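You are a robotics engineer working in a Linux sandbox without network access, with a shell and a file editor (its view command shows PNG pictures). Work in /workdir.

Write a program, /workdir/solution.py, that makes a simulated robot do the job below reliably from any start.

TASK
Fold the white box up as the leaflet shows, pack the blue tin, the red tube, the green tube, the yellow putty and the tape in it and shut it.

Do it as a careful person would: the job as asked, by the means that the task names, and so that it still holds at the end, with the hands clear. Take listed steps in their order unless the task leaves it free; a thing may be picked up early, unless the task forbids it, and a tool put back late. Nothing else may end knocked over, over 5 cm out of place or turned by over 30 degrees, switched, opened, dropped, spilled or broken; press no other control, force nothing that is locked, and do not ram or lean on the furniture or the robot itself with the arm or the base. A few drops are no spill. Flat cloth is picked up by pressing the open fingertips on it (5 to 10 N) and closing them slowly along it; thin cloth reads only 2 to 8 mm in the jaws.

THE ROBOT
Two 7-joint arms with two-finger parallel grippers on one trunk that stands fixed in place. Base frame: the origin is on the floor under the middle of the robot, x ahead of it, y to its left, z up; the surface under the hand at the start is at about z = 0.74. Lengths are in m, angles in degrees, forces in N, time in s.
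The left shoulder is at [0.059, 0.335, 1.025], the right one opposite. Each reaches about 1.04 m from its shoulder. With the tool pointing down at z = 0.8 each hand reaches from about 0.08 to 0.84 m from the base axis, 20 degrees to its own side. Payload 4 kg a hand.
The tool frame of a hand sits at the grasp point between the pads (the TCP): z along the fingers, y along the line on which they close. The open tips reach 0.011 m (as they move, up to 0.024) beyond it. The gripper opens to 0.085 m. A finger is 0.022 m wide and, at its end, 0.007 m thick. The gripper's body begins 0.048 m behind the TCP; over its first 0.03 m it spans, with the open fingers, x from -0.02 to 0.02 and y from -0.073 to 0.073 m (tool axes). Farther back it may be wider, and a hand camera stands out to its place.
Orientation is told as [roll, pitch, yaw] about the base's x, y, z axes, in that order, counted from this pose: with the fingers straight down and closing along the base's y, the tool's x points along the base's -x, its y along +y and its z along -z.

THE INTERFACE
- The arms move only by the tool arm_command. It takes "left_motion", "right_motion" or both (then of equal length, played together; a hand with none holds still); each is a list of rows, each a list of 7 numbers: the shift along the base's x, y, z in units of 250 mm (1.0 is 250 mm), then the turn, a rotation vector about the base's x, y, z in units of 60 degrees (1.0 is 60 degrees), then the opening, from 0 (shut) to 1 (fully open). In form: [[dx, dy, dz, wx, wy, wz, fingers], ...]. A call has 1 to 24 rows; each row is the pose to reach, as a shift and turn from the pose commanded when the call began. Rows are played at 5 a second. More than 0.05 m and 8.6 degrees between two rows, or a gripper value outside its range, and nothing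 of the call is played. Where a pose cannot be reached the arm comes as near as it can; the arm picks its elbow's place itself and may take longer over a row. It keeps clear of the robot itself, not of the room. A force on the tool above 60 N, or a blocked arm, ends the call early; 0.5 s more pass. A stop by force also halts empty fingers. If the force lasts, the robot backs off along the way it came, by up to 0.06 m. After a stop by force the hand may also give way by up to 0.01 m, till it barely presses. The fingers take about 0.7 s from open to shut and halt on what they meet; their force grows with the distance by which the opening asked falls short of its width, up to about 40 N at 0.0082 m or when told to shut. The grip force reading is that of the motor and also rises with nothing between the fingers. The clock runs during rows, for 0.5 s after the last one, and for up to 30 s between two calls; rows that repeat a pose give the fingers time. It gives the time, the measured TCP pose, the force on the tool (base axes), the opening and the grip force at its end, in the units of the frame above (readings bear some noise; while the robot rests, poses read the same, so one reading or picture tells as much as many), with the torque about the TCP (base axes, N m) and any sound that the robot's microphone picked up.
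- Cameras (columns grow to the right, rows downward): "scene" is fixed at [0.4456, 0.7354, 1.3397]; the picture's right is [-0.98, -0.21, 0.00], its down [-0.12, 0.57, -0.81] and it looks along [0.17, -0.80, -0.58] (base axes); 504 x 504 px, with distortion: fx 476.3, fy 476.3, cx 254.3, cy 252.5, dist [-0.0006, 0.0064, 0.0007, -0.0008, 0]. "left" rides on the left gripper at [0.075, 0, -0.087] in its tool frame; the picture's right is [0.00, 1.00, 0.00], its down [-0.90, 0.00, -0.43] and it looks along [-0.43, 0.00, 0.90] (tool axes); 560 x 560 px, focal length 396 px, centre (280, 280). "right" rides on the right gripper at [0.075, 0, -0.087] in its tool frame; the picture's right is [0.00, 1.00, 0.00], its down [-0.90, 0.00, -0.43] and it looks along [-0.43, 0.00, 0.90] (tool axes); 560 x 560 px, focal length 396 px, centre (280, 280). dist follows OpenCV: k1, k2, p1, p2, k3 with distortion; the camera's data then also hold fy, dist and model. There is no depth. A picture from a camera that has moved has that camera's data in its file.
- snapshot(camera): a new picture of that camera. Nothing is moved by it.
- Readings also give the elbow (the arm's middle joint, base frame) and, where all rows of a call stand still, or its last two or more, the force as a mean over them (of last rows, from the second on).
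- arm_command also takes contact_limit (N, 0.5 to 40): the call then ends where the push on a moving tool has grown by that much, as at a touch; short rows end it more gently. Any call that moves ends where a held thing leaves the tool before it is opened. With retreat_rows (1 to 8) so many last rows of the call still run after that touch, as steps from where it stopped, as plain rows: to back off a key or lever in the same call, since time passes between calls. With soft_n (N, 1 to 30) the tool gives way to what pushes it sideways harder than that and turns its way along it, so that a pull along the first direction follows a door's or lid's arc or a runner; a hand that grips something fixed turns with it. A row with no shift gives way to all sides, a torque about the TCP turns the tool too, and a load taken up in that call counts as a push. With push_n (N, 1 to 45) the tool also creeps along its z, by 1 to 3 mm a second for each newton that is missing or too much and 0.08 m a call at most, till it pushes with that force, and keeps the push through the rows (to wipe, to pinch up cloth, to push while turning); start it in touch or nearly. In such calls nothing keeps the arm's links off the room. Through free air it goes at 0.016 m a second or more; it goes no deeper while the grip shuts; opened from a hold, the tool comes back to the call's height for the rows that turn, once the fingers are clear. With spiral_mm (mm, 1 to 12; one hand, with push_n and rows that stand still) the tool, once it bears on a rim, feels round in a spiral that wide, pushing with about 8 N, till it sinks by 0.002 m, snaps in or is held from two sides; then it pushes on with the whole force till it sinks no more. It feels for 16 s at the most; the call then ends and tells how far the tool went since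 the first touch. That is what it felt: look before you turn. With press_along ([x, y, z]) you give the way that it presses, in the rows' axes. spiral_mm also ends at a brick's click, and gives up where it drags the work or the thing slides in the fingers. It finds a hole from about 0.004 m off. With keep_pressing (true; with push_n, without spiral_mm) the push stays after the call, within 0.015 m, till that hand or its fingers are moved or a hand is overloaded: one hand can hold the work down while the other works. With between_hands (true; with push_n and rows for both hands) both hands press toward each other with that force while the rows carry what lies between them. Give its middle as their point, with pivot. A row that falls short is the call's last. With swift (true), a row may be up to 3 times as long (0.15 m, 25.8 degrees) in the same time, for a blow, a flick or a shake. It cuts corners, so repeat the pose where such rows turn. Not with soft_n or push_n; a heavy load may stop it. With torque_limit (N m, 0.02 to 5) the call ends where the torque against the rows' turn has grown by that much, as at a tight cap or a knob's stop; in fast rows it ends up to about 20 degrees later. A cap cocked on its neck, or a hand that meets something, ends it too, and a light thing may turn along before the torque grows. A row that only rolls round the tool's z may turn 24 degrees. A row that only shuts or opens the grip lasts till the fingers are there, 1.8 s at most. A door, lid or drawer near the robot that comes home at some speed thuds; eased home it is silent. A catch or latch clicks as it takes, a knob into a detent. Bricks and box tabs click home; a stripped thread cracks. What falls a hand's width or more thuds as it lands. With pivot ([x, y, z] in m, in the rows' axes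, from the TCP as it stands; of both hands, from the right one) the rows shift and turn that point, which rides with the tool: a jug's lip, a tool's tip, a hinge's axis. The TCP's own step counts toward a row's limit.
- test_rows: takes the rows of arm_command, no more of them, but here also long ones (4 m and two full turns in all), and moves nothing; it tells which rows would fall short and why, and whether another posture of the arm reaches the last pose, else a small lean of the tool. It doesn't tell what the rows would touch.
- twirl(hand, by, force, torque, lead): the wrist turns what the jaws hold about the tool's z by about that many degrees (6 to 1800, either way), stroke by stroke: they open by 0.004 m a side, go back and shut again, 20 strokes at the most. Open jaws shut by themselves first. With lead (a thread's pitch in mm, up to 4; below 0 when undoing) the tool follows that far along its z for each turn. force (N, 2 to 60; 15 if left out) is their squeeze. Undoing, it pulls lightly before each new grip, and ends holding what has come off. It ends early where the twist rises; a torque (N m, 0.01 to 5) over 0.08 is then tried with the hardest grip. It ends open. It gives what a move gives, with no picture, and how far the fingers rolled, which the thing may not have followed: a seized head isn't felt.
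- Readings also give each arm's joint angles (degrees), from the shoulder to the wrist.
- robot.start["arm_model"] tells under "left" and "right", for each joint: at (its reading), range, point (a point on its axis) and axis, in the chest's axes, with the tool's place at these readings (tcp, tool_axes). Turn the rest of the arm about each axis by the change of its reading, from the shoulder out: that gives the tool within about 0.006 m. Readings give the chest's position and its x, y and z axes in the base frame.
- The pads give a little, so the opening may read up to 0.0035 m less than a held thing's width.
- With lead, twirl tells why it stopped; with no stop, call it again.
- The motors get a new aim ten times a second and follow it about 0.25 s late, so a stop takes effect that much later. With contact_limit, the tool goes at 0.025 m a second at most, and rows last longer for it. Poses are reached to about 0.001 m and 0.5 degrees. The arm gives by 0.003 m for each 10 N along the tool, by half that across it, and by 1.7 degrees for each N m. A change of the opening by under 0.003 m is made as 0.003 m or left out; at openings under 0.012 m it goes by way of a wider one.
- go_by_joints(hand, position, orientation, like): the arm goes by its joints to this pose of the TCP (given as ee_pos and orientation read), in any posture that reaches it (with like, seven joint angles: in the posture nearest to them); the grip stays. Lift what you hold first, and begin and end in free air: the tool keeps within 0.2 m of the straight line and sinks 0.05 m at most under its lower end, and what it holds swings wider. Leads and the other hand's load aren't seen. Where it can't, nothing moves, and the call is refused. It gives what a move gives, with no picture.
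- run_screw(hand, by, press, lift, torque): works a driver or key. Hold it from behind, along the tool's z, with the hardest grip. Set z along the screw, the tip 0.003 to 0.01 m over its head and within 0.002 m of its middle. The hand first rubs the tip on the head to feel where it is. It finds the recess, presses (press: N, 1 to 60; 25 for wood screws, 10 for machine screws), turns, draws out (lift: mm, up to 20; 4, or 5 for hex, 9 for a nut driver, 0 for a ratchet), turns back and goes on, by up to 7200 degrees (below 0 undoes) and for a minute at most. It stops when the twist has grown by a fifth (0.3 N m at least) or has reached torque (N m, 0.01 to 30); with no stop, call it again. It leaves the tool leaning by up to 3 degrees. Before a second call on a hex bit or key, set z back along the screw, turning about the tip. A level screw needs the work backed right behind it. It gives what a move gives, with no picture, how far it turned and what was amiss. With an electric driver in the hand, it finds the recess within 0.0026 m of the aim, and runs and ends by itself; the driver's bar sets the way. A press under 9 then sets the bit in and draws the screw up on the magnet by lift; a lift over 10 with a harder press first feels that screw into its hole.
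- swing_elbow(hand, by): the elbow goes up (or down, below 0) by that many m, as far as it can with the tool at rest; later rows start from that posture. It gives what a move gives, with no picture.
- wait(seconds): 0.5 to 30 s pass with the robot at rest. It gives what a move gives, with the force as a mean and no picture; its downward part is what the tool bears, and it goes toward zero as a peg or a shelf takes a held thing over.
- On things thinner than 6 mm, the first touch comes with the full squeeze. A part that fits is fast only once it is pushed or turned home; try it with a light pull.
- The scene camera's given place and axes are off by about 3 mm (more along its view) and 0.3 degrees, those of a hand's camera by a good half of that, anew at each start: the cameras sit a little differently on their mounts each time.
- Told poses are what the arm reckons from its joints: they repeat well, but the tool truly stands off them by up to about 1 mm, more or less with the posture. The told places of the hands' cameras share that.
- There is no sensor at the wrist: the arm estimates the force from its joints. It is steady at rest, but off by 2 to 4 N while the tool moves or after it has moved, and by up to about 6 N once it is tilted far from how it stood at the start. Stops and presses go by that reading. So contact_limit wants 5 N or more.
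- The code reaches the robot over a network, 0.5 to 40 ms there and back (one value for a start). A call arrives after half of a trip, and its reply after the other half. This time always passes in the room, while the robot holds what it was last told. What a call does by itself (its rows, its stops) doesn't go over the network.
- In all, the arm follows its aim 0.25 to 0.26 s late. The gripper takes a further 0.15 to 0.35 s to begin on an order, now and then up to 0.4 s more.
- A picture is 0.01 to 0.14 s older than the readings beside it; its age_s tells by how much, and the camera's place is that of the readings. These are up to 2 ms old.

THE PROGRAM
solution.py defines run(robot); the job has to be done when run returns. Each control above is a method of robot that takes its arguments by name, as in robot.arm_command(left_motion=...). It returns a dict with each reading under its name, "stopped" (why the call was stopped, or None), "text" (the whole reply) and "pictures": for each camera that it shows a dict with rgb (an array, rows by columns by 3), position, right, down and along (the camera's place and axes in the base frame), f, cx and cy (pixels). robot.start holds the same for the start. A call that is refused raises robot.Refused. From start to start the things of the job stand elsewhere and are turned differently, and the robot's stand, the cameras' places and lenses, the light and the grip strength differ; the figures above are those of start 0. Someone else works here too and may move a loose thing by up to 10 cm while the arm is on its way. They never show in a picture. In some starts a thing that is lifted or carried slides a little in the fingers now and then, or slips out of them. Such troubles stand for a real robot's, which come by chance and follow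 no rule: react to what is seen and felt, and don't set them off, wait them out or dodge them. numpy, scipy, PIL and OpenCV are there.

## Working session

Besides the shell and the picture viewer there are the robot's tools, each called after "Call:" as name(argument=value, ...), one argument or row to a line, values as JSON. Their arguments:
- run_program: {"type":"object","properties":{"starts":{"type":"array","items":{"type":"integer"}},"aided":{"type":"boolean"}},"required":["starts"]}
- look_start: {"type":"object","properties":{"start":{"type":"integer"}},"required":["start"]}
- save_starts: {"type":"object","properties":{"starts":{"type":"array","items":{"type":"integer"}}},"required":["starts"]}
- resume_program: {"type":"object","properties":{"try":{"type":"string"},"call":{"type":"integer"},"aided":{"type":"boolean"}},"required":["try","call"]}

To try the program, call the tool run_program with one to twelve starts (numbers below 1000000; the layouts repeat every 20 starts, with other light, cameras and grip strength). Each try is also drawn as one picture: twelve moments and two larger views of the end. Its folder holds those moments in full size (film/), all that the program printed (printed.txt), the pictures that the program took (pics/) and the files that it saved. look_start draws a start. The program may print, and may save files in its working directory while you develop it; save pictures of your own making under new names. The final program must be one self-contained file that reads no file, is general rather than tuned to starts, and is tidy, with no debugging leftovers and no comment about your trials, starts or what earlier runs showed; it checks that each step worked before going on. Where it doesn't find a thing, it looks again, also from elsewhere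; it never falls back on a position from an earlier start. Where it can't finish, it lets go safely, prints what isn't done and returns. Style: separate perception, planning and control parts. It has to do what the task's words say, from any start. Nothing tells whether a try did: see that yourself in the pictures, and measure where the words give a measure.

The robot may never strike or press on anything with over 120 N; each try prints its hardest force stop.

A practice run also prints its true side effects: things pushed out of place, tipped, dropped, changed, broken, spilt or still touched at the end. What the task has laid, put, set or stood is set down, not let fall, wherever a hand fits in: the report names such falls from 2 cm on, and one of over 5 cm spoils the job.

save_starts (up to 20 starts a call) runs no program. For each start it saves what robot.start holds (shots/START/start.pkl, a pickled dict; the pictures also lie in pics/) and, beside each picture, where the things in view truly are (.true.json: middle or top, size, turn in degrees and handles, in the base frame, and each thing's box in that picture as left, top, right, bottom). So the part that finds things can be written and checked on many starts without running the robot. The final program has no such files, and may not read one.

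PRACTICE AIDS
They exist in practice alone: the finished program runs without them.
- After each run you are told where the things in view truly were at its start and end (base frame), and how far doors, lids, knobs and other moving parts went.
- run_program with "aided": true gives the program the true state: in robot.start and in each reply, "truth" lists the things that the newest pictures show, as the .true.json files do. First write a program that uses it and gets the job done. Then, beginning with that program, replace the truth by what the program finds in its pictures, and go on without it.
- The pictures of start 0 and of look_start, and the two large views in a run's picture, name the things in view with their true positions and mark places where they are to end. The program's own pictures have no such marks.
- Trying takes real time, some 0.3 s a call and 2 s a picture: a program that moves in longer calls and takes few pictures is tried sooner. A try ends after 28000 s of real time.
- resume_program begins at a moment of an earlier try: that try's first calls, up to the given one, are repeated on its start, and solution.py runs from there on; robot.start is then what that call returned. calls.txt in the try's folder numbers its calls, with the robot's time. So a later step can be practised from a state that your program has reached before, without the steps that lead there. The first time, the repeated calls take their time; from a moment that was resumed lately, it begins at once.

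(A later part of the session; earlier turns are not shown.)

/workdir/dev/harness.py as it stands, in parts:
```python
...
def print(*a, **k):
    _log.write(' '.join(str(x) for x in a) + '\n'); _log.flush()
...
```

Call:
resume_program(
  try="089_start617",
  call=522,
  aided=true,
)

```text
start 617: the program ran to its end; ended at 978 s after 2 calls; force stops 0; side effects: kit putty is still touched; picture: runs/090_start617/film.png
truly, at the start (base frame, m): white box middle [0.536, 0.029, 0.741], turned -163.0 degrees; blue tin middle [0.723, 0.296, 0.749], turned 109.0 degrees; white box inside top [0.537, 0.028, 0.742], turned -163.0 degrees; red tube middle [0.552, 0.289, 0.748], turned -3.0 degrees; green tube middle [0.56, -0.368, 0.748], turned 8.0 degrees; yellow putty middle [0.75, -0.231, 0.748], turned 96.0 degrees; tape middle [0.772, -0.11, 0.749], turned -129.0 degrees; white box inner wall middle [0.493, 0.177, 0.741], turned to -0.0 degrees (shut 90.0, open 0.0); white box wall top middle [0.5, 0.151, 0.741], turned to -0.0 degrees (shut 90.0, open 0.0); white box front wall middle [0.508, 0.125, 0.741], turned to -0.0 degrees (shut 90.0, open 0.0); white box left front ear middle [0.608, 0.157, 0.741], turned to -0.0 degrees (shut 90.0, open 0.0); white box right lid wing middle [0.501, -0.189, 0.741], turned to 0.0 degrees (shut 90.0, open 0.0); white box lid flap middle [0.618, -0.245, 0.741], turned to 0.0 degrees (shut 90.0, open 0.0); white box right front ear middle [0.406, 0.097, 0.741], turned to -0.0 degrees (shut 90.0, open 0.0); white box lid middle [0.592, -0.158, 0.741], turned to 0.0 degrees (shut 90.0, open 0.0); white box left side middle [0.638, 0.059, 0.741], turned to -0.0 degrees (shut 90.0, open 0.0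)
truly, at the end (base frame, m): white box middle [0.459, 0.083, 0.741], turned -179.0 degrees; blue tin middle [0.441, 0.12, 0.751], turned 1.0 degrees; white box inside top [0.459, 0.081, 0.742], turned -179.0 degrees; red tube middle [0.439, 0.066, 0.75], turned 1.0 degrees; green tube middle [0.44, 0.027, 0.75], turned 0.0 degrees; yellow putty middle [0.613, -0.113, 0.803], turned 48.0 degrees; tape middle [0.772, -0.11, 0.749], turned -129.0 degrees; white box left lid wing middle [0.538, -0.088, 0.822], turned to 88.6 degrees (shut 90.0, open 0.0); white box lid middle [0.46, -0.095, 0.804], turned to -0.7 degrees (shut 90.0, open 0.0); white box lid flap middle [0.461, -0.158, 0.861], turned to 54.0 degrees (shut 90.0, open 0.0); white box left back ear middle [0.514, 0.01, 0.766], turned to 90.0 degrees (shut 90.0, open 0.0); cream window mount middle [0.453, 0.493, 0.755], turned -90.0 degrees; sheet rest middle [0.453, 0.493, 0.747], turned -90.0 degrees; white box back wall middle [0.46, -0.014, 0.754], turned to 32.0 degrees (shut 90.0, open 0.0); frame thumb nut middle [0.548, 0.43, 0.746], turned -90.0 degrees; white box left side middle [0.54, 0.083, 0.766], turned to 89.0 degrees (shut 90.0, open 0.0)
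truly, parts that move: white box inner wall turns from 90 (shut) to 0 (open) degrees: -0 at the start, -0 to 124.2 on the way, 94.2 at the end; white box wall top turns from 90 (shut) to 0 (open) degrees: -0 at the start, -3 to 88.5 on the way, 84.9 at the end; white box front wall turns from 90 (shut) to 0 (open) degrees: -0 at the start, -1.7 to 90.7 on the way, 89.4 at the end; white box left front ear turns from 90 (shut) to 0 (open) degrees: -0 at the start, -13.6 to 140.6 on the way, 89.6 at the end; white box right lid wing turns from 90 (shut) to 0 (open) degrees: 0 at the start, 0 to 151.5 on the way, 90 at the end; white box lid flap turns from 90 (shut) to 0 (open) degrees: 0 at the start, 0 to 108.3 on the way, 54 at the end; white box right front ear turns from 90 (shut) to 0 (open) degrees: -0 at the start, -17.3 to 142.6 on the way, 89.6 at the end; white box lid turns from 90 (shut) to 0 (open) degrees: 0 at the start, -0.9 to 2.7 on the way, -0.7 at the end
None
right_ee_pos [0.6123, -0.1135, 0.8218]
right_contact_force [-0.2, -1.4, -0.6]
right_width 0.032
right_grasp_force 35.4
[]
white box [0.459, 0.083, 0.741] -179.0 None
yellow putty [0.612, -0.113, 0.803] 48.0 None
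white box left lid wing [0.538, -0.088, 0.822] None 88.6
white box left back ear [0.514, 0.01, 0.766] None 90.0
white box back wall [0.46, -0.014, 0.754] None 32.0
white box left side [0.54, 0.083, 0.766] None 89.0
```

```bash
cd /workdir && cp tmp/final_089.py solution.py; ls runs/090_start617/pics | tail -4
```

```text
573_scene.json
573_scene.png
574_right.json
574_right.png
```

```bash
cd /workdir && cat > solution.py <<'E'
def run(robot):
    r = robot.start
    print(r['stopped'])
    for k in ('right_ee_pos', 'right_orientation', 'right_contact_force', 'right_width', 'right_grasp_force'): print(k, r[k])
    print([l for l in r['text'].split('\n') if 'heard' in l])
    robot.snapshot(camera='scene')
E
```

```text
(no output)
```

Call:
resume_program(
  try="089_start617",
  call=523,
)

```text
start 617: the program ran to its end; ended at 982 s after 1 calls; force stops 0; side effects: kit putty is still touched; picture: runs/091_start617/film.png
truly, at the start (base frame, m): white box middle [0.536, 0.029, 0.741], turned -163.0 degrees; blue tin middle [0.723, 0.296, 0.749], turned 109.0 degrees; white box inside top [0.537, 0.028, 0.742], turned -163.0 degrees; red tube middle [0.552, 0.289, 0.748], turned -3.0 degrees; green tube middle [0.56, -0.368, 0.748], turned 8.0 degrees; yellow putty middle [0.75, -0.231, 0.748], turned 96.0 degrees; tape middle [0.772, -0.11, 0.749], turned -129.0 degrees; white box inner wall middle [0.493, 0.177, 0.741], turned to -0.0 degrees (shut 90.0, open 0.0); white box wall top middle [0.5, 0.151, 0.741], turned to -0.0 degrees (shut 90.0, open 0.0); white box front wall middle [0.508, 0.125, 0.741], turned to -0.0 degrees (shut 90.0, open 0.0); white box left front ear middle [0.608, 0.157, 0.741], turned to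 -0.0 degrees (shut 90.0, open 0.0); white box right lid wing middle [0.501, -0.189, 0.741], turned to 0.0 degrees (shut 90.0, open 0.0); white box lid flap middle [0.618, -0.245, 0.741], turned to 0.0 degrees (shut 90.0, open 0.0); white box right front ear middle [0.406, 0.097, 0.741], turned to -0.0 degrees (shut 90.0, open 0.0); white box lid middle [0.592, -0.158, 0.741], turned to 0.0 degrees (shut 90.0, open 0.0); white box left side middle [0.638, 0.059, 0.741], turned to -0.0 degrees (shut 90.0, open 0.0)
truly, at the end (base frame, m): white box middle [0.459, 0.083, 0.741], turned -179.0 degrees; blue tin middle [0.441, 0.12, 0.751], turned 1.0 degrees; white box inside top [0.459, 0.081, 0.742], turned -179.0 degrees; red tube middle [0.439, 0.066, 0.75], turned 1.0 degrees; green tube middle [0.44, 0.027, 0.75], turned 0.0 degrees; yellow putty middle [0.51, 0.045, 0.774], turned 0.0 degrees; tape middle [0.772, -0.11, 0.749], turned -129.0 degrees; white box left back ear middle [0.514, 0.01, 0.766], turned to 90.0 degrees (shut 90.0, open 0.0); white box left side middle [0.54, 0.083, 0.766], turned to 89.0 degrees (shut 90.0, open 0.0); white box back wall middle [0.46, -0.014, 0.754], turned to 32.0 degrees (shut 90.0, open 0.0); white box right back ear middle [0.404, 0.009, 0.766], turned to 89.3 degrees (shut 90.0, open 0.0); white box wall top middle [0.458, 0.156, 0.79], turned to 84.9 degrees (shut 90.0, open 0.0); white box inner wall middle [0.458, 0.152, 0.766], turned to 94.2 degrees (shut 90.0, open 0.0); white box left lid wing middle [0.538, -0.088, 0.822], turned to 88.6 degrees (shut 90.0, open 0.0); white box right side middle [0.377, 0.082, 0.766], turned to 89.0 degrees (shut 90.0, open 0.0); white box lid middle [0.46, -0.095, 0.804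], turned to -0.7 degrees (shut 90.0, open 0.0)
truly, parts that move: white box inner wall turns from 90 (shut) to 0 (open) degrees: -0 at the start, -0 to 94.2 on the way, 94.2 at the end; white box wall top turns from 90 (shut) to 0 (open) degrees: -0 at the start, -0 to 84.9 on the way, 84.9 at the end; white box front wall turns from 90 (shut) to 0 (open) degrees: -0 at the start, -0 to -0 on the way, -0 at the end; white box left front ear turns from 90 (shut) to 0 (open) degrees: -0 at the start, -0 to 89.6 on the way, 89.6 at the end; white box right lid wing turns from 90 (shut) to 0 (open) degrees: 0 at the start, 0 to 0 on the way, 0 at the end; white box lid flap turns from 90 (shut) to 0 (open) degrees: 0 at the start, 0 to 54 on the way, 54 at the end; white box right front ear turns from 90 (shut) to 0 (open) degrees: -0 at the start, -0 to -0 on the way, -0 at the end; white box lid turns from 90 (shut) to 0 (open) degrees: 0 at the start, -0.7 to 0 on the way, -0.7 at the end
None
right_ee_pos [0.5098, 0.0447, 0.7964]
right_orientation [0.0, 0.0, -179.6]
right_contact_force [0.2, -0.7, -0.4]
right_width 0.032
right_grasp_force 35.4
[]
```

```bash
cd /workdir && cp tmp/final_089.py solution.py; python3 -c "
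import cv2,glob,numpy as np
a=sorted(glob.glob('runs/090_start617/pics/*scene.png'))[-1]; b=sorted(glob.glob('runs/091_start617/pics/*scene.png'))[-1]
cv2.imwrite('tmp/m3.png',np.hstack([cv2.imread(a),cv2.imread(b)]))"
```

```text
(no output)
```

View /workdir/tmp/m3.png

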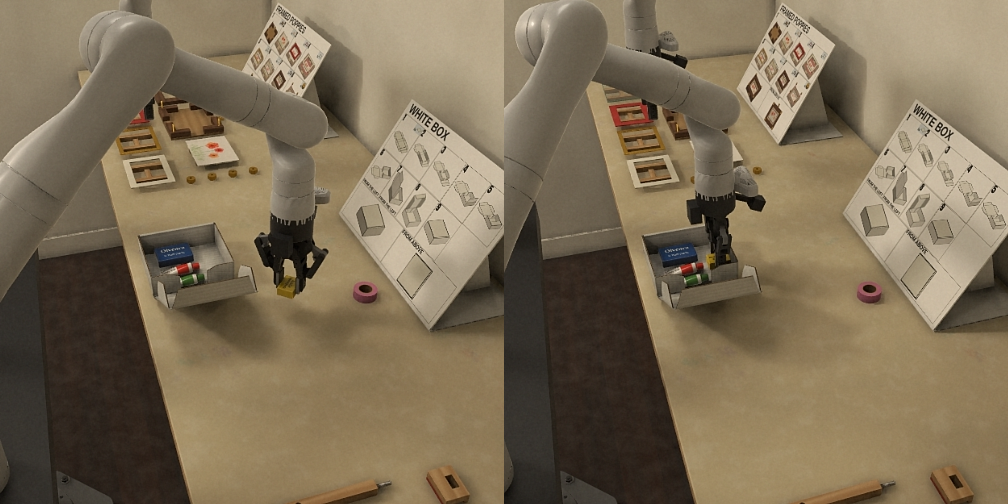

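```bash
cd /workdir && cmp solution.py runs/089_start610/solution.py && echo "solution.py = tested file"; python3 -m py_compile solution.py && echo compiles; grep -nE "truth|pickle|imwrite|\bopen\(|start [0-9]|TODO" solution.py; echo "--- unaided whole tries, last printed line:"; for d in runs/0[0-8]*; do if [ -f $d/solution.py ] && ! grep -q "dev harness" $d/solution.py && grep -q "def run(robot)" $d/solution.py && grep -q "class Job" $d/solution.py; then echo "${d:5:3} $(tail -1 $d/printed.txt | cut -c1-60)"; fi; done | sort | uniq -c
```

```text
solution.py = tested file
compiles
--- unaided whole tries, last printed line:
     12 071 The box is folded, packed and shut.
      8 072 The box is folded, packed and shut.
      1 076 Stopped: not folded far enough: back wall, lid.  Not done: s
     11 076 The box is folded, packed and shut.
     10 083 The box is folded, packed and shut.
     10 089 The box is folded, packed and shut.
```

```bash
cd /workdir && cmp solution.py tmp/final_089.py && python3 -m py_compile solution.py && echo "identical and compiles" && wc -l solution.py
```

```text
identical and compiles
1992 solution.py
```

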